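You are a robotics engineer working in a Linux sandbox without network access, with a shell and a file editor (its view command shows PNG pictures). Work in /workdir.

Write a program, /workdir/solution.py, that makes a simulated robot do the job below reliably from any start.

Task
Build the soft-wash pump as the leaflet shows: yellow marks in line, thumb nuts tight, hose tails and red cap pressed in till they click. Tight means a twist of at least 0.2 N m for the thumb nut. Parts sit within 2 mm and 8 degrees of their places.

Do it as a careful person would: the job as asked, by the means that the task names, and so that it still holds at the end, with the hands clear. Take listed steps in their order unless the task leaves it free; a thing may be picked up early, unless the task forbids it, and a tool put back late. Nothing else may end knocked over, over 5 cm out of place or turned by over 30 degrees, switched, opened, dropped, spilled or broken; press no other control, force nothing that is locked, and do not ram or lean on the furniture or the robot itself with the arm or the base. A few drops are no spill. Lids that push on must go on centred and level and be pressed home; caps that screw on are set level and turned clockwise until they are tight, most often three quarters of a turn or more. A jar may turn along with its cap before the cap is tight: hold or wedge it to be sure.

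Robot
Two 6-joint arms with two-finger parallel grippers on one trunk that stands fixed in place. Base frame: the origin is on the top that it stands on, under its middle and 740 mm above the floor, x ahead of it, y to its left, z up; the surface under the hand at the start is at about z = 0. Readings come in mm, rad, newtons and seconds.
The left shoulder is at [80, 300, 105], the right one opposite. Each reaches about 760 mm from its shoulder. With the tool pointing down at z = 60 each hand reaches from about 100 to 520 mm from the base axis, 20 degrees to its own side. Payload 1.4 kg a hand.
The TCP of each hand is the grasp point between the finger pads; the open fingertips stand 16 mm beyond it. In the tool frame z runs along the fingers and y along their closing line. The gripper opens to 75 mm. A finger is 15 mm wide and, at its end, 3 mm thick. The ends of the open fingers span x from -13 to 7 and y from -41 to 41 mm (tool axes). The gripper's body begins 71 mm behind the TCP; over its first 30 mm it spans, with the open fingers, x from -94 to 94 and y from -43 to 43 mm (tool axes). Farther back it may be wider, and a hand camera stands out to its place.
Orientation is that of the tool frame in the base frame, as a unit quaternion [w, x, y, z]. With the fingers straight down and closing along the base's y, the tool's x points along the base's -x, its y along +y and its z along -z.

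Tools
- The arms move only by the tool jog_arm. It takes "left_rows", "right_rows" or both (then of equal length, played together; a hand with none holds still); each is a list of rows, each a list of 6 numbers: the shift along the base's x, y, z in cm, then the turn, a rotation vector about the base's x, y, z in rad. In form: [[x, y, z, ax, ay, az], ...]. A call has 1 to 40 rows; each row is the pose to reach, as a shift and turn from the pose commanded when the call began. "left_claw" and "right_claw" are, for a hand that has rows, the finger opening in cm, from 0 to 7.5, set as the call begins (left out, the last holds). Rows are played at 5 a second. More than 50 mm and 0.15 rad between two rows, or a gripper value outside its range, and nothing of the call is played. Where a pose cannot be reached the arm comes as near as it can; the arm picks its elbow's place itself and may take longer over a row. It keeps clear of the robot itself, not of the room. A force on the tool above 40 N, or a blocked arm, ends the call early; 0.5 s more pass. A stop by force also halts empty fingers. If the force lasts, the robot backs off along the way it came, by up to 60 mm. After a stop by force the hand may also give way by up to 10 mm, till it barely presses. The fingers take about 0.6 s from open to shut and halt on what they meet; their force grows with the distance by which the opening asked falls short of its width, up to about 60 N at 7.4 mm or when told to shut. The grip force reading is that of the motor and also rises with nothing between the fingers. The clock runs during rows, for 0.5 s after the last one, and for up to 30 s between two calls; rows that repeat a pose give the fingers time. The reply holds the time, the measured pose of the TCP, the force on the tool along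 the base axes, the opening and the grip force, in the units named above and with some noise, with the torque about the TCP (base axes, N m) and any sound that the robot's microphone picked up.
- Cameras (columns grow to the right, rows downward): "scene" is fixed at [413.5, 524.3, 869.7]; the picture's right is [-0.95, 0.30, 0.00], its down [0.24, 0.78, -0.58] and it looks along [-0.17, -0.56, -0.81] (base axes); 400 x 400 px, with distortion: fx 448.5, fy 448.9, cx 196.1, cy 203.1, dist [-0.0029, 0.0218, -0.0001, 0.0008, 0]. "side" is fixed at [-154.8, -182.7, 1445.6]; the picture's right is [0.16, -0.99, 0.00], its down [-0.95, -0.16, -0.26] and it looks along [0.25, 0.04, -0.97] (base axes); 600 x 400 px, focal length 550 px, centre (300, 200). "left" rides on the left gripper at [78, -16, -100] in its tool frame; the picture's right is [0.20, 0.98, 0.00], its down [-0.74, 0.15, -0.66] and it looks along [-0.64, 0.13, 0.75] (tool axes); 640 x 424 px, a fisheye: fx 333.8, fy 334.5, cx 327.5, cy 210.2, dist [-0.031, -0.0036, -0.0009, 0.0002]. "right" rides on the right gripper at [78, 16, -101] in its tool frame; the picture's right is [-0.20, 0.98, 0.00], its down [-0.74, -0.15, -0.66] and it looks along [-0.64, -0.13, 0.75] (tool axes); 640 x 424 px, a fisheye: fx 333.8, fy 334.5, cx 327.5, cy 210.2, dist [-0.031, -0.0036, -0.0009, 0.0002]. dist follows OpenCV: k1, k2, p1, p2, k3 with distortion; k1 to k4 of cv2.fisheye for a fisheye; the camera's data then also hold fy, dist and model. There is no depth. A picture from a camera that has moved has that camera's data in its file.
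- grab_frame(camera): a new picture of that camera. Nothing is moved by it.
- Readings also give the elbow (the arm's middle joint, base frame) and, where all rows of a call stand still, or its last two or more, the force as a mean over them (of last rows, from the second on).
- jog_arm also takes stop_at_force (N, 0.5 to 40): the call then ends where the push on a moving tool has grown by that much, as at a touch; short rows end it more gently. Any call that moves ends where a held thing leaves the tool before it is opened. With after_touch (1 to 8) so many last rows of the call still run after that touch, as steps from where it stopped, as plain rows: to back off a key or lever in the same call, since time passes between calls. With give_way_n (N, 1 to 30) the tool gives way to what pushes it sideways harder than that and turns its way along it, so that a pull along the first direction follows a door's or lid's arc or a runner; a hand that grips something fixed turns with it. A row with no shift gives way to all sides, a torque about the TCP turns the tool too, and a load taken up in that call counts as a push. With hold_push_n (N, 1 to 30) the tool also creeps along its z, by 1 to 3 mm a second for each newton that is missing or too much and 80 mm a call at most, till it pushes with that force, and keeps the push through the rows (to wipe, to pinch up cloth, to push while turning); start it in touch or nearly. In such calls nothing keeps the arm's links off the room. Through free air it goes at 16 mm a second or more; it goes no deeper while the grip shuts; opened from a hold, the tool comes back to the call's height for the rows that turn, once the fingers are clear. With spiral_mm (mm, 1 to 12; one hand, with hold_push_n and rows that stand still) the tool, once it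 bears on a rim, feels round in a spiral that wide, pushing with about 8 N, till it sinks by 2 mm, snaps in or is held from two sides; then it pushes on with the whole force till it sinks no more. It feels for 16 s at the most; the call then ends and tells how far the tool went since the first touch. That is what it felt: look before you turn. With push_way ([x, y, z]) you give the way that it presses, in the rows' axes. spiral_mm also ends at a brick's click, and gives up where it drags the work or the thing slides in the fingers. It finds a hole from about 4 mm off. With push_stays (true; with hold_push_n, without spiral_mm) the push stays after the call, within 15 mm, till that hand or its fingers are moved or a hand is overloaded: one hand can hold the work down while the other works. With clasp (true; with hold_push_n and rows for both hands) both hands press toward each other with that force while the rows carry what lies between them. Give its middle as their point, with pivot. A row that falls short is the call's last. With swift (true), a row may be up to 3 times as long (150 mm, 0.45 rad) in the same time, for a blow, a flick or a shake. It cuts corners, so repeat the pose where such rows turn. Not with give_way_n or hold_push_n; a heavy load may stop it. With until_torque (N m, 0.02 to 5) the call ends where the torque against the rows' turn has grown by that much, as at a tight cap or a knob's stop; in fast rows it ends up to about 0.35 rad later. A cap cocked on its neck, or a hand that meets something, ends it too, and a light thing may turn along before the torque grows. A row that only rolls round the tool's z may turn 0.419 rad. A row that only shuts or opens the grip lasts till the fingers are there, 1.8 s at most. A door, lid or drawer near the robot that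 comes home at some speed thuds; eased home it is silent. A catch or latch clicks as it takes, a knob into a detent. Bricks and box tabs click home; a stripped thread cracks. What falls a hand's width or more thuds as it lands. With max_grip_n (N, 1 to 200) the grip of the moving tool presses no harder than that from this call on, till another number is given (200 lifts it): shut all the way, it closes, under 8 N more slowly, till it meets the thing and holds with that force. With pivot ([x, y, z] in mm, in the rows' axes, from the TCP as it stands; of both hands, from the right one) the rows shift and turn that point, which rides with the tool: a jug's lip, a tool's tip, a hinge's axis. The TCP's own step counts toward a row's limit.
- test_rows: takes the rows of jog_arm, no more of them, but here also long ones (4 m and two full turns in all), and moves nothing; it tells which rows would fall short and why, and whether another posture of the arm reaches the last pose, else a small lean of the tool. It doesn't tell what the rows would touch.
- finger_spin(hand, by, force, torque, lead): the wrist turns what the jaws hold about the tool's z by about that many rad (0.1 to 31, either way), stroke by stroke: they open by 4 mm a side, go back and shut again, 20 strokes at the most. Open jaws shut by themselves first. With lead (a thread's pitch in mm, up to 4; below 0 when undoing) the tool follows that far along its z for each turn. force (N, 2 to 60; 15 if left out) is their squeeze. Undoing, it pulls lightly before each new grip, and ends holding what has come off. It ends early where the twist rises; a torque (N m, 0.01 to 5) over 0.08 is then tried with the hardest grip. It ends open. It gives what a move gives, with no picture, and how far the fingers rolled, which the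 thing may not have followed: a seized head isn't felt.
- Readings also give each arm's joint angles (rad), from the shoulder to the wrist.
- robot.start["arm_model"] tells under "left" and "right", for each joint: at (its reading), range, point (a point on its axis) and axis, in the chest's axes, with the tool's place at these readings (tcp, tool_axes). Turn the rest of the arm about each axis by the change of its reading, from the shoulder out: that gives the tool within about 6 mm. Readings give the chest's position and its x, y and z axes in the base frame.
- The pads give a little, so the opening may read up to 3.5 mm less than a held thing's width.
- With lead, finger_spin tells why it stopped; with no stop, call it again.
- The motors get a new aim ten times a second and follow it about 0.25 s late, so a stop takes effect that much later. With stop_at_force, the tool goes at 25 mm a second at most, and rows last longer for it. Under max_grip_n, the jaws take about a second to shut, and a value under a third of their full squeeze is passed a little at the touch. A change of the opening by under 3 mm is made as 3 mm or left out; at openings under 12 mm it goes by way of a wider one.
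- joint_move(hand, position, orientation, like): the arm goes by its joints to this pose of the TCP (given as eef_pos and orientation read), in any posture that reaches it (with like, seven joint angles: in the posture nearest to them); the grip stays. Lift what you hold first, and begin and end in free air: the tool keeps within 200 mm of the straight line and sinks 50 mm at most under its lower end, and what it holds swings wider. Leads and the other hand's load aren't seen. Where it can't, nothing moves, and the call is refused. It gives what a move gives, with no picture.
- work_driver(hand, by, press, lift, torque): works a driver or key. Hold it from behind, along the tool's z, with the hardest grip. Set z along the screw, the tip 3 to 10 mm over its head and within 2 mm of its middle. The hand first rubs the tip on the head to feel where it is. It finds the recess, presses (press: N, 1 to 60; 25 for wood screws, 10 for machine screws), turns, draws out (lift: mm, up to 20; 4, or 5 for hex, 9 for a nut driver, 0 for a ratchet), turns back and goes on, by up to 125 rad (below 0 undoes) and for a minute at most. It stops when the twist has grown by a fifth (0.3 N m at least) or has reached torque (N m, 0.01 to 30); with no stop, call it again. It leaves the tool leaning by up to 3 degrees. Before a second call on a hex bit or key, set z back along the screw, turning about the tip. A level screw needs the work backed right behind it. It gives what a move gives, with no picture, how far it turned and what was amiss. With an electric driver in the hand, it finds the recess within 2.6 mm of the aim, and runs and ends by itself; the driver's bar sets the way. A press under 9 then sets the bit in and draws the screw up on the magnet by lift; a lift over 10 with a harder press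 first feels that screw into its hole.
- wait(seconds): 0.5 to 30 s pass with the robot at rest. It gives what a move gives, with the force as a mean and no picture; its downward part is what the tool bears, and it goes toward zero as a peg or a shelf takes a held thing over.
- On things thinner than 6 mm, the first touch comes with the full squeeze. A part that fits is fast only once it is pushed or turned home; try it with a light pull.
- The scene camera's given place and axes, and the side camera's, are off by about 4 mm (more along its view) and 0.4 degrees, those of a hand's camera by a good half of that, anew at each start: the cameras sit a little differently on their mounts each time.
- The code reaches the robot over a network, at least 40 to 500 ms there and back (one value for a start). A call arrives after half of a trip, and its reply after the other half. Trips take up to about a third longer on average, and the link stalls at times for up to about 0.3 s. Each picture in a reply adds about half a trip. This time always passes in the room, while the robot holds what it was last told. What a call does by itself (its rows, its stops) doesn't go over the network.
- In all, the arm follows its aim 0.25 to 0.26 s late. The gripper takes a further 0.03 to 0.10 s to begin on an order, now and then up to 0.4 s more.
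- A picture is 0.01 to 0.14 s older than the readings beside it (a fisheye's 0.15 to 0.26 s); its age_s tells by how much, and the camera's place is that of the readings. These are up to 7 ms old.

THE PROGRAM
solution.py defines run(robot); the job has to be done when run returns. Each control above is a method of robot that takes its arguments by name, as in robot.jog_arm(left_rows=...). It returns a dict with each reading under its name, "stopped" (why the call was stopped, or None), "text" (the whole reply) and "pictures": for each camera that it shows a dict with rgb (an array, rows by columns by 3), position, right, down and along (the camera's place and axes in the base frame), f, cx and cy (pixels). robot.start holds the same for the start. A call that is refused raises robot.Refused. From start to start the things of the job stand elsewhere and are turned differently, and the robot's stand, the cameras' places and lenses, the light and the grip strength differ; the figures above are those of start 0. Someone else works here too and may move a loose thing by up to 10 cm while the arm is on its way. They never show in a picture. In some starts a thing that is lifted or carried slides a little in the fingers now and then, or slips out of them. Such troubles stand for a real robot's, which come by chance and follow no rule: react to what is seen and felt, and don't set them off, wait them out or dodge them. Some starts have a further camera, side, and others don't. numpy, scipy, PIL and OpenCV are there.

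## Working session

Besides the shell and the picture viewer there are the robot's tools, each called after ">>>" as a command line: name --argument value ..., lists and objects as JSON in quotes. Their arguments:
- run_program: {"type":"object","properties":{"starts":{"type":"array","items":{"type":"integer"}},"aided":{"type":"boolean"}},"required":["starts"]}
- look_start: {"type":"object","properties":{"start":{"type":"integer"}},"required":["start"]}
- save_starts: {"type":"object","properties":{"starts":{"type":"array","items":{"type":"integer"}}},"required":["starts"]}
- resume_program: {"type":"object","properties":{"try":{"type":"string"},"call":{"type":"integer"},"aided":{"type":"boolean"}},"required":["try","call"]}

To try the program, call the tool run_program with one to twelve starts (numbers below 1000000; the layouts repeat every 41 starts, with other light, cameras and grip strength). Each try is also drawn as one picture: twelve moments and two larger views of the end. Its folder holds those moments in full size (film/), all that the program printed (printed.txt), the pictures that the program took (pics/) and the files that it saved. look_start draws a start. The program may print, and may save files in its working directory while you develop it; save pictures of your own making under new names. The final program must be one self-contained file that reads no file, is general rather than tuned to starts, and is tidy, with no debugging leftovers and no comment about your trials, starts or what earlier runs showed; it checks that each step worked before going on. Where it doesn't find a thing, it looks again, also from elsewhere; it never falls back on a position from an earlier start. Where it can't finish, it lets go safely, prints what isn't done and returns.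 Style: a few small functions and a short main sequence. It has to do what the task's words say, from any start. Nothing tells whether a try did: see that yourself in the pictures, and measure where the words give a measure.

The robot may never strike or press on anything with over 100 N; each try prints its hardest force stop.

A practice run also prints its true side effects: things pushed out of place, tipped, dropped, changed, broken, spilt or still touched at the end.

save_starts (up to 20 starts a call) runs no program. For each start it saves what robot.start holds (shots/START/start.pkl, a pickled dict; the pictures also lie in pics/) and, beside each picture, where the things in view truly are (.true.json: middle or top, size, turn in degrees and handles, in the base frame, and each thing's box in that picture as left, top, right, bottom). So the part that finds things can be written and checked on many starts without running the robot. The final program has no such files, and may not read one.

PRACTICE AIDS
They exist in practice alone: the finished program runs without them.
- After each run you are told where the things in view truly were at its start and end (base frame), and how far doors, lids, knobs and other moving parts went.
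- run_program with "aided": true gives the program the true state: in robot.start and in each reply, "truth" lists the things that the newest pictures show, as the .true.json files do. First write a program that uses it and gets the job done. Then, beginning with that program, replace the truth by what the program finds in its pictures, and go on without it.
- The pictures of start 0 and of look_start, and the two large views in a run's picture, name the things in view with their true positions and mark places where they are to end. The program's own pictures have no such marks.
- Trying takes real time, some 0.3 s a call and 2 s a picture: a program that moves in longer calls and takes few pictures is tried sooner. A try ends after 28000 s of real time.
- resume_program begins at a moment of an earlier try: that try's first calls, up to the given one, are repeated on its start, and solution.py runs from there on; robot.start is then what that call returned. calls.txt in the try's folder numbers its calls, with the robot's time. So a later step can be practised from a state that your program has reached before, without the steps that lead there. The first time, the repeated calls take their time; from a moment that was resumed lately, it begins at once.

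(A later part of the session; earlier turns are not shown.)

```bash
cd /workdir && cat src/f_scene.py src/g_moves.py src/h_calibration.py src/k_seats.py
```

```text
# ---------------------------------------------------------------- the bench

# What is fixed to the bench, measured from the point of its top that lies under the motor.
FLANGE, RACK_TOP, FAR = 102.0, 15.0, 2000.0
MAT_GRACE = 2.5  # the fingertips may brush the mat
MAT = Block((-400, -600, -FAR), (370, 600, FAR))
RACK = Block((-65, -312, -FAR), (85, -120, RACK_TOP))
STAND = Block((-61, -61, -FAR), (61, 61, 9))
POST = Block((-42, -42, -FAR), (42, 42, FLANGE - 10))
WALLS = [Block((-FAR, -FAR, -FAR), (FAR, -610, FAR)), Block((375, -FAR, -FAR), (FAR, FAR, FAR)),
         Block((-FAR, 680, -FAR), (FAR, FAR, 320))]
# The leaflet, from the middle of its lower edge, and the room in which it stands.
LEAFLET = Block((0, -210, -FAR), (195, 210, 272), ((-0.906, 0, 0.423), (0, 0, 0)))
LEAFLET_ROOM = Block((120, -300, -FAR), (FAR, 300, 290), ((-0.906, 0, 0.423), (120, 0, 0)))
# The robot's own mast, and the foot of an arm.
MAST = Shape(stack((FAR, 52)))
ARM_POST = Shape(stack((130, 48)))
ARM_PLATE = Block((-38, -102, -FAR), (38, 102, 6))


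class Thing:
    def __init__(self, kind, frame):
        self.kind, self.frame, self.shape = kind, frame, SHAPES[kind]
        self.body = [(self.shape, np.eye(4))]
        self.width = None
        self.sightings, self.close_ups, self.tried = [], [], []

    @property
    def middle(self):
        return apply(self.frame, UP * self.shape.height / 2)


class Scene:
    """What is known of the bench: the motor, the parts that are built on it and those that lie about."""

    def __init__(self, robot):
        self.robot = robot
        self.arms = [Arm(robot, name) for name in HANDS]
        self.motor = self.leaflet = None
        self.built = [(SHAPES["motor"], np.eye(4))]
        self.done = 0
        self.loose, self.last_seen = [], None
        self.landmarks = []
        self.dice = np.random.default_rng(1)

    def other(self, arm):
        return self.arms[arm is self.arms[0]]

    def ground(self):
        return standing(self.motor.frame[:3, 3] * (1, 1, 0), heading(self.motor.frame[:3, 0]))

    def pump(self):
        return [(shape, self.motor.frame @ at) for shape, at in self.built]

    def trays(self):
        """The low, flat furniture that parts can lie on."""
        return [(RACK, self.ground())] + [(ARM_PLATE, pose(None, arm.chain.base)) for arm in self.arms]

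    def uprights(self):
        robot = [(MAST, np.eye(4))] + [(ARM_POST, pose(None, arm.chain.base)) for arm in self.arms]
        leaflet = (LEAFLET_ROOM, self.ground()) if self.leaflet is None else (LEAFLET, self.ground() @ self.leaflet)
        return [(block, self.ground()) for block in (POST, *WALLS)] + robot + [leaflet]

    def furniture(self):
        return self.trays() + self.uprights() + [(STAND, self.ground())]

    def level(self, place):
        """The height of the bench, or of the tray that lies there."""
        over = [block.offsets[2] for block, frame in self.trays() if block.distance(apply(inv(frame), place * (1, 1, 0))) < 0]
        return max(over, default=0.0)

    def bodies(self, skip=None):
        return self.pump() + [(thing.shape, thing.frame) for thing in self.loose if thing is not skip]

    def crowds(self, thing):
        """Whether the thing would lie inside one that is known."""
        return any(shape.distance(apply(inv(frame), thing.middle)) < 3 for shape, frame in self.bodies())

    def gaps(self, points, radii, bodies, enough=40.0, floor=True):
        """How far each ball is from the bench, its furniture and the bodies."""
        flat, radii = points.reshape(-1, 3), np.broadcast_to(radii, points.shape[:-1]).ravel()
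        least = np.minimum(flat[:, 2] + MAT_GRACE if floor else FAR, radii + enough)
        low, high = flat.min(0), flat.max(0)
        for shape, frame in self.furniture() + bodies:
            near = slice(None)
            if isinstance(shape, Shape) and shape is not MAST:
                size = np.hypot(shape.radius, shape.height) + enough
                if np.linalg.norm(frame[:3, 3] - frame[:3, 3].clip(low, high)) > size + radii.max():
                    continue
                near = ((flat - frame[:3, 3]) ** 2).sum(1) < (size + radii) ** 2
            least[near] = np.minimum(least[near], shape.distance(apply(inv(frame), flat[near])))
        return (least - radii).reshape(points.shape[:-1])

    def clearance(self, arm, angles, gap, bodies=None, load=None, others=None):
        """For each posture, how far the arm and its load (balls in the tool's axes) keep from everything."""
        points, radii = arm.balls(angles, gap, load)
        radii = radii + np.where(radii > 13, 6, 0)
        least = self.gaps(points, radii, self.bodies() if bodies is None else bodies).min(-1)
        few = (radii > 13) | (np.arange(len(radii)) % 14 == 0)
        points, radii = points[:, few], radii[few]
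        centres, sizes = self.other(arm).keep_out(others)
        near = np.linalg.norm(centres - centres.clip(points.min((0, 1)), points.max((0, 1))), axis=1) < sizes + 90
        for centre, size in zip(centres[near], sizes[near]):
            least = np.minimum(least, (np.linalg.norm(points - centre, axis=-1) - radii).min(-1) - size)
        places = arm.chain.joints(angles)[1]
        for share in np.linspace(0, 0.8, 5):
            upper = places[:, 1:2] + share * (places[:, 2:3] - places[:, 1:2])
            least = np.minimum(least, (np.linalg.norm(points - upper, axis=-1) - radii)[:, :-6].min(-1) - 45)
        wrist_out = ((places[:, 4] - arm.chain.base) * spins(2, angles[:, 0])[..., 0]).sum(1)
        return np.minimum(least, wrist_out - 40)

    def in_sight(self, eye, points, bodies=()):
        return ~hidden(eye, points, self.furniture() + list(bodies))


def hidden(eye, points, bodies, skin=0.0):
    out = np.zeros(len(points), bool)
    for shape, frame in bodies:
        out |= shape.hides(apply(inv(frame), eye), apply(inv(frame), points), skin)
    return out


# ---------------------------------------------------------------- moving about

TUCKED = np.array([0.0, -0.1, 1.3, 1.4, 0.0, 0.0])


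class Trouble(Exception):
    """A step that did not work."""


def way_is_free(scene, arm, stops):
    """Whether the arm keeps well clear on its way, and no nearer at the ends than it has to."""
    path = np.vstack([stops[0]] + [arm.stretch(a, b, 0.45) for a, b in zip(stops, stops[1:])])
    clear = scene.clearance(arm, path, arm.gap, load=arm.load())
    run = np.r_[0, np.cumsum(np.linalg.norm(np.diff(arm.tool(path)[:, :3, 3], axis=0), axis=1))]
    wanted = np.minimum(clear[0] + 0.1 * run, clear[-1] + 0.1 * (run[-1] - run)) - 4
    return (clear >= np.minimum(wanted, 20)).all()


def lifted(scene, arm, angles):
    """The posture raised straight up till the arm is well clear, as far as its joints allow."""
    frames = np.array([shifted(arm.tool(angles), UP * height) for height in range(12, 90, 12)])
    postures = np.vstack([angles, arm.within_limits(arm.solve(frames))])
    clear = scene.clearance(arm, postures, arm.gap, load=arm.load())
    clear[np.logical_or.accumulate(clear < clear[0] - 3)] = -FAR
    return postures[np.argmax(clear.clip(None, 28))]


def route(scene, arm, start, goal):
    """Stops on a free way to the goal: straight, or drawn in toward the tucked posture."""
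    for attempt in range(60):
        drawn = [end + min(1.0, 0.25 * attempt) * scene.dice.uniform(0.5, 1) * (TUCKED - end) * (0, 1, 1, 1, 0.5, 0)
                 + scene.dice.normal(0, min(0.3, 0.02 * max(0, attempt - 4)), 6) for end in (start, goal)]
        stops = [start, *(arm.within_limits(q) for q in drawn if attempt), goal]
        if way_is_free(scene, arm, stops):
            return stops
    return None


def travel(scene, arm, goal):
    """Lifts the hand clear, takes it over the goal and lowers it there."""
    for _ in range(3):
        stops = route(scene, arm, lifted(scene, arm, arm.aim), lifted(scene, arm, goal))
        if stops is not None and arm.sweep(*stops, goal):
            return
    raise Trouble(f"the {arm.name} arm found no free way")


def park(scene, arm):
    """Tucks the arm in and swings it as far out of the way as the room allows."""
    if arm.home is None:
        postures = TUCKED + np.outer(np.linspace(0.8, 0, 5) * arm.side, np.eye(6)[0])
        arm.home = postures[np.argmax(scene.clearance(arm, postures, 75).clip(None, 25))]
    if np.abs(arm.home - arm.aim).max() > 0.1:
        travel(scene, arm, arm.home)


def take_turn(scene, arm, gap=None):
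    """Parks the other arm, lifts this one clear and opens its fingers to the gap."""
    park(scene, scene.other(arm))
    arm.sweep(lifted(scene, arm, arm.aim))
    if gap is not None:
        arm.grip(gap, rows=3)


def view_postures(scene, arm, target, distance, rise=(0.7, 1.4), count=5000, most=150):
    """Free postures from which the hand's camera has the target in the clear part of its picture."""
    draw = scene.dice.uniform
    ray = spins(2, draw(-np.pi, np.pi, count)) @ spins(1, np.pi / 2 + draw(*rise, count))
    aside = spins(0, draw(-0.44, -0.3, count)) @ spins(1, draw(-0.3, 0.3, count))
    frames = np.tile(np.eye(4), (count, 1, 1))
    frames[:, :3, :3] = ray @ spins(2, draw(-np.pi, np.pi, count)) @ aside
    frames[:, :3, 3] = target - ray[:, :, 2] * draw(*distance, (count, 1))
    angles = arm.solve(frames @ inv(arm.lens()))
    angles = angles[arm.chain.room(angles) > 0.1][:most]
    if len(angles):
        angles = angles[scene.clearance(arm, angles, arm.gap, load=arm.load()) > 20]
    return angles


def look(scene, arm):
    shot = arm.shot()
    shot.others = scene.other(arm).angles
    return shot


def look_from(scene, arm, angles):
    travel(scene, arm, angles)
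    arm.settle(0.015, 6)
    return look(scene, arm)


# ---------------------------------------------------------------- finding the motor, and the arms' errors

class Sighting:
    """A thing's pose in a camera's axes, with weights for its errors."""

    def __init__(self, shot, fit):
        self.arm, self.angles = shot.arm, shot.angles
        self.seen = inv(shot.frame) @ fit.frame
        doubt = np.linalg.inv(fit.information + np.diag([1e-4] * 3 + [1.0] * 3)) + np.diag([0.36] * 3 + [2e-5] * 3)
        self.weights = np.linalg.cholesky(np.linalg.inv(doubt)).T


def calibrate(scene):
    """Fits both arms' errors, and where the landmarks stand on the level bench, to all sightings."""
    marks, size = scene.landmarks, len(Arm.SPREAD)
    frames = np.array([mark.frame for mark in marks])
    groups = []
    for arm in scene.arms:
        mine = [(k, s) for k, mark in enumerate(marks) for s in mark.sightings if s.arm is arm]
        groups.append([np.array(column) for column in zip(*[(k, s.angles, s.seen, s.weights) for k, s in mine])])

    def placed(values):
        moves, out = values[2 * size:].reshape(-1, 3), frames.copy()
        out[:, :2, 3] += moves[:, :2]
        out[:, :3, :3] = spins(2, moves[:, 2]) @ frames[:, :3, :3]
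        return out

    def misses(values):
        where, out = placed(values), [(values - usual) / spread]
        for arm, errors, group in zip(scene.arms, values[:2 * size].reshape(2, -1), groups):
            if group:
                index, angles, seen, weights = group
                found = arm.tool(angles, errors) @ arm.lens(errors) @ seen
                turn = rotvec(found[:, :3, :3] @ where[index, :3, :3].transpose(0, 2, 1))
                miss = (weights @ np.c_[found[:, :3, 3] - where[index, :3, 3], turn][..., None])[..., 0]
                out.append((miss / (1 + (miss ** 2).sum(1, keepdims=True) / 16) ** 0.25).ravel())
        return np.concatenate(out)

    spread = np.r_[Arm.SPREAD, Arm.SPREAD, np.tile([100, 100, 0.5], len(marks))]
    usual = np.r_[Arm.USUAL, Arm.USUAL, np.zeros(3 * len(marks))]
    start = np.r_[scene.arms[0].errors, scene.arms[1].errors, np.zeros(3 * len(marks))]
    best = least_squares(misses, start, x_scale=spread, max_nfev=8, ftol=1e-4).x
    for arm, errors in zip(scene.arms, best[:2 * size].reshape(2, -1)):
        arm.errors = errors
    for mark, frame in zip(marks, placed(best)):
        mark.frame = frame


def spot_pump(scene, shot, frame, reach):
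    """The pump's pose in one picture, if it is near the frame."""
    found, _ = search_edges(shot, scene.built, frame, reach, slack=5)
    fit = fit_edges([shot], scene.built, found, [10, 10, 10, 0.1, 0.1, 0.1], (8, 8, 6, 4, 3, 2, 2))
    return fit if fit.share > 0.62 and fit.count > 250 else None


def find_motor(scene):
    """Looks along the middle of the bench, with both arms kept on their inner sides."""
    for arm in scene.arms:
        arm.grip(0, rows=1)
        arm.sweep(TUCKED)
    for shoulder, arm in itertools.product((-0.1, 0.1, -0.3), scene.arms):
        for swing in (0.1, -0.25, -0.6):
            arm.sweep(np.array([swing * arm.side, shoulder, 1.4 - shoulder, 1.4, 0.6 * arm.side, -1.8 * arm.side]))
            shot = arm.shot()
            guesses = [standing((360, y, FLANGE)) for y in range(-300, 301, 60)]
            fits = [spot_pump(scene, shot, guess, 45) for guess in guesses if shot.shows(shot.project(guess[:3, 3]))[0]]
            fit = max(filter(None, fits), key=lambda fit: fit.share, default=None)
            if fit and fit.share > 0.72:
                scene.motor = Thing("motor", standing((*fit.frame[:2, 3], FLANGE), heading(fit.frame[:3, 0])))
                scene.motor.sightings.append(Sighting(shot, fit))
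                scene.landmarks.append(scene.motor)
                return calibrate(scene)
        arm.sweep(TUCKED)
    raise Trouble("the motor was not found")


def learn_errors(scene, arm, wanted=9):
    """Looks at the motor from postures that differ as much as they can."""
    take_turn(scene, arm)
    used = []
    for _ in range(2 * wanted):
        near = 330 if len(used) < 2 else 230
        postures = view_postures(scene, arm, scene.motor.middle, (near, near + 100), (0.5, 1.3))
        if len(used) == wanted or not len(postures):
            break
        apart = np.linalg.norm((postures[:, None] - np.array(used or [arm.aim])) * (1, 1, 1, 1, 1, 0.5), axis=2).min(1)
        shot = look_from(scene, arm, postures[apart.argmax() if used else apart.argmin()])
        fit = spot_pump(scene, shot, scene.motor.frame, 45 if len(used) < 3 else 15)
        if fit:
            used.append(shot.angles)
            scene.motor.sightings.append(Sighting(shot, fit))
            calibrate(scene)
    if len(used) < 4:
        raise Trouble(f"the {arm.name} camera did not see the motor well")


# ---------------------------------------------------------------- the leaflet's steps

# A part's place in the motor's axes, how far above it the part meets the hole or pin that guides it,
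# and from how far above it the part may slide home by itself.
Seat = namedtuple("Seat", "kind frame lead slide", defaults=(1.0,))
STEPS = [
    Seat("bearing", standing((0, 0, 0)), 12.5, 5),
    Seat("housing", standing((0, 0, 0)), STUD_TOP, 5),
    Seat("diaphragm", standing((0, 0, 20)), STUD_TOP - 20),
    *[Seat("piston", standing(polar(25, (k + 0.5) * THIRD, 17.2)), 6.8) for k in (0, 2, 1)],
    Seat("plate", standing((0, 0, 24)), STUD_TOP - 24),
    *[Seat("inlet", standing(polar(25, (k + 0.5) * THIRD, 38)), 6) for k in (0, 2, 1)],
    Seat("outlet", standing((0, 0, 48)), 6),
    Seat("cover", standing((0, 0, 44)), STUD_TOP - 44),
    *[Seat("nut", standing(polar(STUD_CIRCLE, k * THIRD, 68)), STUD_TOP - 68, 0) for k in range(3)],
    Seat("cap", standing((0, 0, 80)), 7, 2),
    *[Seat("tail", standing(polar(37, side * THIRD / 2, 63)), 10.3, 3.5) for side in (-1, 1)],
]


def turns_of(kind):
    """The turns about its own axis that leave a part the same."""
    return AROUND[:1] if kind == "cover" else AROUND[::SIDES // 3] if kind in PLATES else AROUND


def release_frames(scene, seat):
    return scene.motor.frame @ shifted(seat.frame, UP * seat.slide) @ turns_of(seat.kind)


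def rise_over(seat):
    """How far above where it is let go a part is clear of the pump."""
    return max(seat.lead, STUD_TOP - seat.frame[2, 3]) - seat.slide + 9
```

```bash
cd /workdir && cat src/l_grasps.py src/m_handling.py
```

```text
# ---------------------------------------------------------------- choosing grasps

# The band of a part that is gripped: its heights, its width and its distance from the axis.
Hold = namedtuple("Hold", "low high width aside", defaults=(0,))
HOLDS = {"housing": Hold(0, 20, 18, 43), "diaphragm": Hold(4, 16, 15.8), "plate": Hold(20, 30, 21.8),
         "cover": Hold(18, 34, 38), "bearing": Hold(0, 12, 32), "piston": Hold(6.8, 15.6, 17.8),
         "inlet": Hold(6, 16, 15.4), "outlet": Hold(6, 16, 15.4), "nut": Hold(20, 32, 25.6),
         "tail": Hold(10, 22, 16.5), "cap": Hold(0, 24, 31.6)}
Move = namedtuple("Move", "arm grasp hold stop")
SIDES = 36
AROUND = np.array([standing((0, 0, 0), yaw) for yaw in np.arange(SIDES) * 2 * np.pi / SIDES])
PICK_SLACK, RELEASE_SLACK, HOVER, NEVER = 14.0, 6.0, 40.0, 1e3


@functools.lru_cache(None)
def grasps_of(kind):
    """Tool poses in the part's axes, by style and by side, and how poor the hold of each style is."""
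    hold, styles, costs = HOLDS[kind], [], []
    band = np.array([(x, 0, z) for x in (-2, 0, 2) for z in np.linspace(hold.low, hold.high, 21)])
    slips = np.array([(0, 0, 0), (2.5, 0, 0), (-2.5, 0, 0), (0, 0, 3.5)])
    pitches = np.arange(-0.8, 0.85, 0.1) if kind in PLATES else np.arange(-2.75, 2.8, 0.125)
    for pitch, share, depth, aside in itertools.product(pitches, (0.35, 0.5, 0.7), (13, 11, 8, 4), {hold.aside, -hold.aside}):
        turn = rot((0, -pitch, 0)) @ TOOL_DOWN
        tool = pose(turn, (0, aside, hold.low + share * (hold.high - hold.low)) - turn @ (2.5 if depth > 9 else 0.5, 0, depth))
        x, _, z = np.moveaxis(apply(inv(tool), band) + slips[:, None], -1, 0)
        inside = (x < FINGER_EDGE) & (z < 16) & (z > -12) & (x > np.maximum(z - 19, -10))
        overlaps = (hold.high - hold.low) * inside.mean(1)
        if overlaps[0] > 4.5:
            styles.append(tool)
            costs.append(10 * np.exp(-overlaps / 4).mean() + 1.5 * abs(pitch) + 4 * max(0, pitch - 1.1))
    return AROUND @ np.array(styles)[:, None], np.array(costs)


def strain(scene, arm, tools, gaps, rise, bodies):
    """How near the arm comes to its limits and to things when it sinks to these poses, with the two finger gaps."""
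    flat = tools.reshape(-1, 4, 4)
    cost = np.full(len(flat), NEVER)
    corners = np.r_[FINGER_BALLS[[0, 2, -1]] + (0, gaps[0] / 2, 0, 0), [(88, 18, -108, 21)]]
    corners = np.r_[corners, corners * (1, -1, 1, 1)]
    good = np.flatnonzero((flat[:, 2, :3] @ corners[:, :3].T + flat[:, 2, 3:] - corners[:, 3]).min(1) > 0)
    paths = arm.solve(np.array([pose(None, UP * height) @ flat[good] for height in (0, 3, rise / 2, rise)]))
    room = np.minimum(arm.chain.room(paths), 1.35 - np.abs(paths[..., 4])).min(0)
    clear, home = np.where(room > 0.04, 99.0, -1), scene.other(arm).home
    for path, gap in zip(paths, gaps * 2):
        if (clear > 0.5).any():
            clear[clear > 0.5] = np.minimum(clear[clear > 0.5], scene.clearance(arm, path[clear > 0.5], gap, bodies, others=home))
    cost[good] = np.where(clear > 0.5, 8 * np.exp(-clear.clip(0) / 1.5) + 6 * np.exp(-room.clip(0) / 0.08)
                          + 0.4 * paths[0, :, 4] ** 2 + 0.1 * paths[0, :, 5] ** 2, NEVER)
    return cost.reshape(tools.shape[:-2])


def free_spots(scene, thing):
    """Places on the mat with room for the thing: one between the arms, one before each, then any."""
    spots = np.array([(x, y, 0.0) for x in range(90, 480, 15) for y in range(-540, 541, 15)])
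    room = scene.gaps(spots + 5 * UP, 0.0, scene.bodies(thing), 200, floor=False) - thing.shape.radius
    aims = [(220, 0, 0), (280, 250, 0), (280, -250, 0)]
    while True:
        aim = aims.pop(0) if aims else np.r_[scene.dice.uniform((120, -400), (450, 400)), 0]
        spot = spots[np.argmax(4 * room.clip(None, 45) - 500 * (room < 15) - np.linalg.norm(spots - aim, axis=1))]
        room[np.linalg.norm(spots - spot, axis=1) < 40] = 0
        yield spot


class Stop:
    """A pose in which a part can be left, that in which it then rests, and the cost of each grasp for both."""

    def __init__(self, release, rest, leave, take):
        self.release, self.rest, self.leave, self.take = release, rest, leave, take


def grasp_costs(scene, kind, frame, slacks, rise, bodies):
    tools, gaps = frame @ grasps_of(kind)[0], [HOLDS[kind].width + slack for slack in slacks]
    return np.array([strain(scene, arm, tools, gaps, rise, bodies) for arm in scene.arms])


def stops_at(scene, thing, spot):
    """The poses in which the thing could be put down at the spot, to be gripped anew."""
    shape, bodies = thing.shape, scene.bodies(thing)

    def costs(frame):
        return grasp_costs(scene, thing.kind, frame, [PICK_SLACK] * 2, HOVER, bodies)

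    rest = standing(spot)
    if thing.kind in PLATES:
        cost = costs(rest)
        return [Stop(*[rest @ AROUND[k]] * 2, *[np.roll(cost, -k, 2)] * 2) for k in range(SIDES)]
    stops = [Stop(rest, rest, *[costs(rest)] * 2)] if thing.kind != "tail" else []
    if lean(thing.frame) > 0.5:
        tilt = max(tilt for tilt in KINDS[thing.kind].rests if tilt < 2)
        for yaw in scene.dice.uniform(0, 2 * np.pi) + np.arange(6) * np.pi / 3:
            rest = shape.resting(tilt, yaw, spot)
            take = costs(rest)
            release = shape.resting(tilt + 0.33, yaw, spot) if lean(thing.frame) > 2.5 else rest
            stops.append(Stop(release, rest, take if release is rest else costs(release), take))
    return stops


def shunned(thing, grasps):
    """A cost for grasps that are like those that were tried in vain."""
    return sum(8 * np.exp(((grasps[..., :3, :3] * grasp[:3, :3]).sum((-2, -1)) - 3) / 0.15) for grasp in thing.tried)


def plan_move(scene, thing, seats, rise):
    """The move that takes the thing toward its seat, with the stop to leave it at if it can't go straight there."""
    kind, grasps, hold_costs = thing.kind, grasps_of(thing.kind)[0], grasps_of(thing.kind)[1][:, None]

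    def link(take, leave):
        return take + hold_costs + (leave if kind in PLATES else leave.min(2, keepdims=True))

    start = grasp_costs(scene, kind, thing.frame, [PICK_SLACK] * 2, HOVER, scene.bodies())
    goal = np.min([grasp_costs(scene, kind, seat, (RELEASE_SLACK, 0), rise, scene.bodies(thing)) for seat in seats], 0)
    best, stop, stops = link(start, goal), None, []
    for tries, spot in zip(range(7), free_spots(scene, thing)):
        if best.min() < 9 + 4 * tries or start.min() >= NEVER:
            break
        stops += stops_at(scene, thing, spot)
        to_go = np.array([link(each.take, goal).min() for each in stops])
        for near in [stops[k] for k in np.argsort(to_go)[:4]]:
            to_go = np.minimum(to_go, [link(each.take, near.leave).min() + 5 + to_go[stops.index(near)] for each in stops])
        for each, rest in zip(stops, to_go):
            costs = link(start, each.leave) + 5 + rest
            if costs.min() < best.min():
                best, stop = costs, each
    for _ in range(60):
        arm, style, side = np.unravel_index((best + shunned(thing, grasps)).argmin(), best.shape)
        if best[arm, style, side] >= NEVER:
            break
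        if scene.arms[arm].may_reach(thing.frame @ grasps[style, side]):
            note(None, 'cost', best[arm, style, side], start[arm, style, side], np.arctan2(-grasps[style, side][2, 0], -grasps[style, side][2, 2]))
            return Move(scene.arms[arm], grasps[style, side], HOLDS[kind], stop)
        thing.tried.append(grasps[style, side])
        best[arm, style, side] = NEVER
    return None


def plan_rescue(scene, thing):
    """A move that only gets a small part out of a tight place, gripped askew by any of its steps or by its ends."""
    def tools(values):
        yaw, roll, pitch, height, depth = values.reshape(5, -1)
        frames = np.tile(np.eye(4), (len(yaw), 1, 1))
        frames[:, :3, :3] = spins(2, yaw) @ spins(0, roll) @ spins(1, pitch) @ TOOL_DOWN
        frames[:, :3, 3] = apply(thing.frame, np.outer(height, UP)) - frames[:, :3, 2] * depth[:, None] - 2.5 * frames[:, :3, 0]
        return frames

    def cost(values, arm, hold):
        frames = tools(values)
        paths = arm.solve(np.concatenate([pose(None, UP * height) @ frames for height in (0, 15, HOVER)]))
        clear = scene.clearance(arm, paths, hold.width + PICK_SLACK, others=scene.other(arm).home)
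        clear = np.minimum(clear, 40 * arm.chain.room(paths) - 1).reshape(3, -1).min(0)
        skew = np.arcsin(np.abs(frames[:, :3, 1] @ thing.frame[:3, 2])) - LEVEL * (hold.width == thing.shape.height)
        return 4 * skew ** 2 + 4 * values[1] ** 2 - clear.clip(None, 3.5) + shunned(thing, inv(thing.frame) @ frames) / 4

    half, options = thing.shape.height / 2, []
    holds = [Hold(low, high, 2 * radius) for _, _, low, high, radius in thing.shape.solids]
    for arm, hold in itertools.product(scene.arms, holds + [Hold(half - 4, half + 4, 2 * half)]):
        bounds = [(-np.pi, np.pi), (-0.5, 0.5), (-1.1, 1.1), (hold.low + 3, hold.high - 3), (8, 13)]
        best = differential_evolution(cost, bounds, (arm, hold), "randtobest1bin", 30, 20, polish=False, vectorized=True,
                                      updating="deferred", seed=scene.dice)
        note(None, 'RESCUE', arm.name, hold.width, best.fun, best.x)
        options.append((best.fun, Move(arm, inv(thing.frame) @ tools(best.x)[0], hold, None)))
    least, move = min(options, key=lambda option: option[0])
    return move if least < 2 else None


# ---------------------------------------------------------------- picking up and putting down

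def lose(scene, thing, place):
    """Forgets where the thing is, so that it will be looked for."""
    scene.loose = [other for other in scene.loose if other is not thing]
    scene.last_seen = place
    return Trouble(f"the {thing.kind} is not where it was")


def inspect(scene, shot, thing):
    """Makes sure, in a picture from close by, that the thing is there and lies as was thought."""
    shots, others = thing.close_ups + [shot], scene.bodies(thing)
    read_unexplained(scene, shots, thing)
    start = search_edges(shot, thing.body, thing.frame, 25, others)[0]
    near = fit_edges([shot], thing.body, start, RESTING, others=others, guess=thing.frame).frame
    near = shifted(thing.frame, near[:3, 3] - thing.frame[:3, 3])
    if thing.kind in PLATES:
        found = turn_plate(shots, thing.kind, near, others)
        near = min(found.frame @ turns_of(thing.kind), key=lambda frame: np.linalg.norm(between(thing.frame, frame)[3:]))
    else:
        found = small_part(scene, shots, KINDS[thing.kind].hue, thing.middle, others, Thing(thing.kind, near))
        near = aligned(pose(thing.frame[:3, :3], found.frame[:3, 3]), found.frame[:3, 2])
    turn = np.linalg.norm(between(thing.frame, near)[3:])
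    note(shot, 'INSPECT', thing.kind, found.kind, found.middle - thing.middle, 57.3 * turn, found.edges, found.fill, draw=[(found.body, found.frame, others)])
    if found.edges < 0.35 or fill(shot, found.kind, found.frame) < 0.45 * KINDS[found.kind].share:
        raise lose(scene, thing, thing.middle)
    if found.kind != thing.kind or turn > 0.22 or np.linalg.norm(found.middle - thing.middle) > 18:
        found.close_ups = shots[-2:]
        scene.loose[scene.loose.index(thing)] = found
        raise Trouble(f"the {thing.kind} lies otherwise than was thought")
    thing.frame = near


def locate(scene, shots, thing, reach):
    """Fits a resting thing anew in pictures from close by, the last of which is new."""
    views, others = [shot.close_up() for shot in shots], scene.bodies(thing)
    start = search_edges(views[-1], thing.body, thing.frame, reach, others)[0]
    fit = fit_edges(views, thing.body, start, RESTING, others=others, guess=thing.frame)
    note(shots[-1], 'locate', thing.kind, between(thing.frame, fit.frame) * DEG, fit, draw=[(thing.body, fit.frame, others)])
    if fit.share < 0.3:
        raise lose(scene, thing, thing.middle)
    thing.frame = fit.frame


def pick(scene, thing, move):
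    arm, grasp, hold, _ = move
    thing.tried.append(grasp)
    take_turn(scene, arm, hold.width + PICK_SLACK)
    shots = [look_from(scene, arm, arm.solve(shifted(thing.frame @ grasp, UP * HOVER)))]
    inspect(scene, shots[0], thing)
    locate(scene, shots, thing, 8)
    arm.glide(shifted(thing.frame @ grasp, UP * 12))
    arm.settle(0.015, 8)
    shots.append(look(scene, arm))
    locate(scene, shots, thing, 8)
    arm.reach(thing.frame @ grasp)
    shots.append(look(scene, arm))
    locate(scene, shots, thing, 4)
    found = inv(arm.tool()) @ thing.frame
    arm.grip(0)
    note(None, 'gap', arm.gap, hold.width, arm.reply[arm.name + '_gripper_force'])
    if not -4.5 < arm.gap - hold.width < 2.5:
        arm.grip(hold.width + PICK_SLACK)
        arm.glide(shifted(arm.tool(), UP * HOVER))
        thing.close_ups = []
        raise Trouble(f"the {thing.kind} was missed")
    arm.held = Thing(thing.kind, squeezed(found, grasp, hold))
    arm.held.width = hold.width
    scene.loose.remove(thing)
    arm.glide(shifted(arm.tool(arm.aim), UP * HOVER), 12, 0)
    refit_held(scene, look(scene, arm), 1.0)


def squeezed(frame, grasp, hold):
    """A part's frame in the tool's axes once the closing fingers have centred it and turned it square."""
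    band = pose(None, UP * (hold.low + hold.high) / 2)
    frame = aligned(frame @ band, unit(frame[:3, 2] * ((0, 1, 0) if abs(frame[1, 2]) > 0.85 else (1, 0, 1))))
    frame[1, 3] = (inv(grasp) @ band)[1, 3]
    return frame @ inv(band)


def check_grip(scene, arm):
    if arm.gap < arm.held.width - 5:
        thing, arm.held = arm.held, None
        raise lose(scene, thing, arm.tool()[:3, 3])


def refit_held(scene, shot, sideways=0.2):
    """Measures where the part sits in the fingers, between which it can slide and tilt."""
    arm, held = shot.arm, shot.arm.held
    check_grip(scene, arm)
    view, tool = shot.close_up(), arm.tool(shot.angles)
    others, guess = scene.pump() if held.kind not in PLATES else [], tool @ held.frame
    axes, turn = np.kron(np.eye(2), tool[:3, :3]), 0.04 if held.kind in PLATES else 0.015
    prior = axes @ np.diag(np.array([0.5, sideways, 0.5, turn, turn, turn]) ** -2) @ axes.T
    starts = [guess, search_edges(view, held.body, guess, 16, others)[0]]
    starts += [guess @ standing((0, 0, 0), yaw) for yaw in (-0.2, -0.1, 0.1, 0.2) if held.kind in PLATES]
    fits = [fit_edges([view], held.body, start, prior, (4, 3, 2, 2), others, guess) for start in starts]
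    fit = max(fits, key=lambda fit: fit.share + (fit is fits[0]) * (0.03 if held.kind in PLATES else 0.1))
    note(shot, 'held', between(held.frame, inv(tool) @ fit.frame) * DEG, *fits, draw=[(held.body, fit.frame, others)])
    held.frame = inv(tool) @ fit.frame


def let_go(scene, arm, rise):
    arm.grip(arm.held.width + RELEASE_SLACK + 1)
    arm.held = None
    arm.glide(shifted(arm.tool(arm.aim), UP * rise), 10)


def best_tool(scene, arm, frames, rise):
    """The tool pose that brings the held part to one of the frames most easily, or None."""
    tools = frames @ inv(arm.held.frame)
    costs = strain(scene, arm, tools, [arm.held.width + RELEASE_SLACK, arm.gap], rise, scene.bodies())
    if costs.min() < NEVER: note(None, 'best tool', costs.min())
    return tools[costs.argmin()] if costs.min() < NEVER else None


def other_stops(scene, thing):
    """Any stops at which the thing can rest, on free spots."""
    for spot, tilt in itertools.product(itertools.islice(free_spots(scene, thing), 10), KINDS[thing.kind].rests):
        for yaw in np.arange(12 if thing.kind in PLATES or 0 < tilt < FLIPPED else 1) * np.pi / 6:
            yield Stop(*[thing.shape.resting(tilt, yaw, spot)] * 2, None, None)


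def put_down(scene, arm, *planned):
    """Leaves the held part at the planned stop, or else at any other; a little above it if the fingers are in the way."""
    kind = arm.held.kind
    for stop, above in itertools.product([*planned, *other_stops(scene, arm.held)], (0, 3, 6)):
        tool = best_tool(scene, arm, shifted(stop.release, UP * above) @ (AROUND[:1] if kind in PLATES else AROUND), HOVER)
        if tool is not None:
            break
    else:
        raise Trouble(f"no place was found to put the {kind} down")
    park(scene, scene.other(arm))
    travel(scene, arm, arm.solve(shifted(tool, UP * HOVER)))
    check_grip(scene, arm)
    arm.glide(shifted(tool, UP * 8))
    arm.settle(0.015, 8)
    arm.glide(shifted(tool, -UP), 3)
    let_go(scene, arm, HOVER)
    scene.loose.append(Thing(kind, stop.rest))
```

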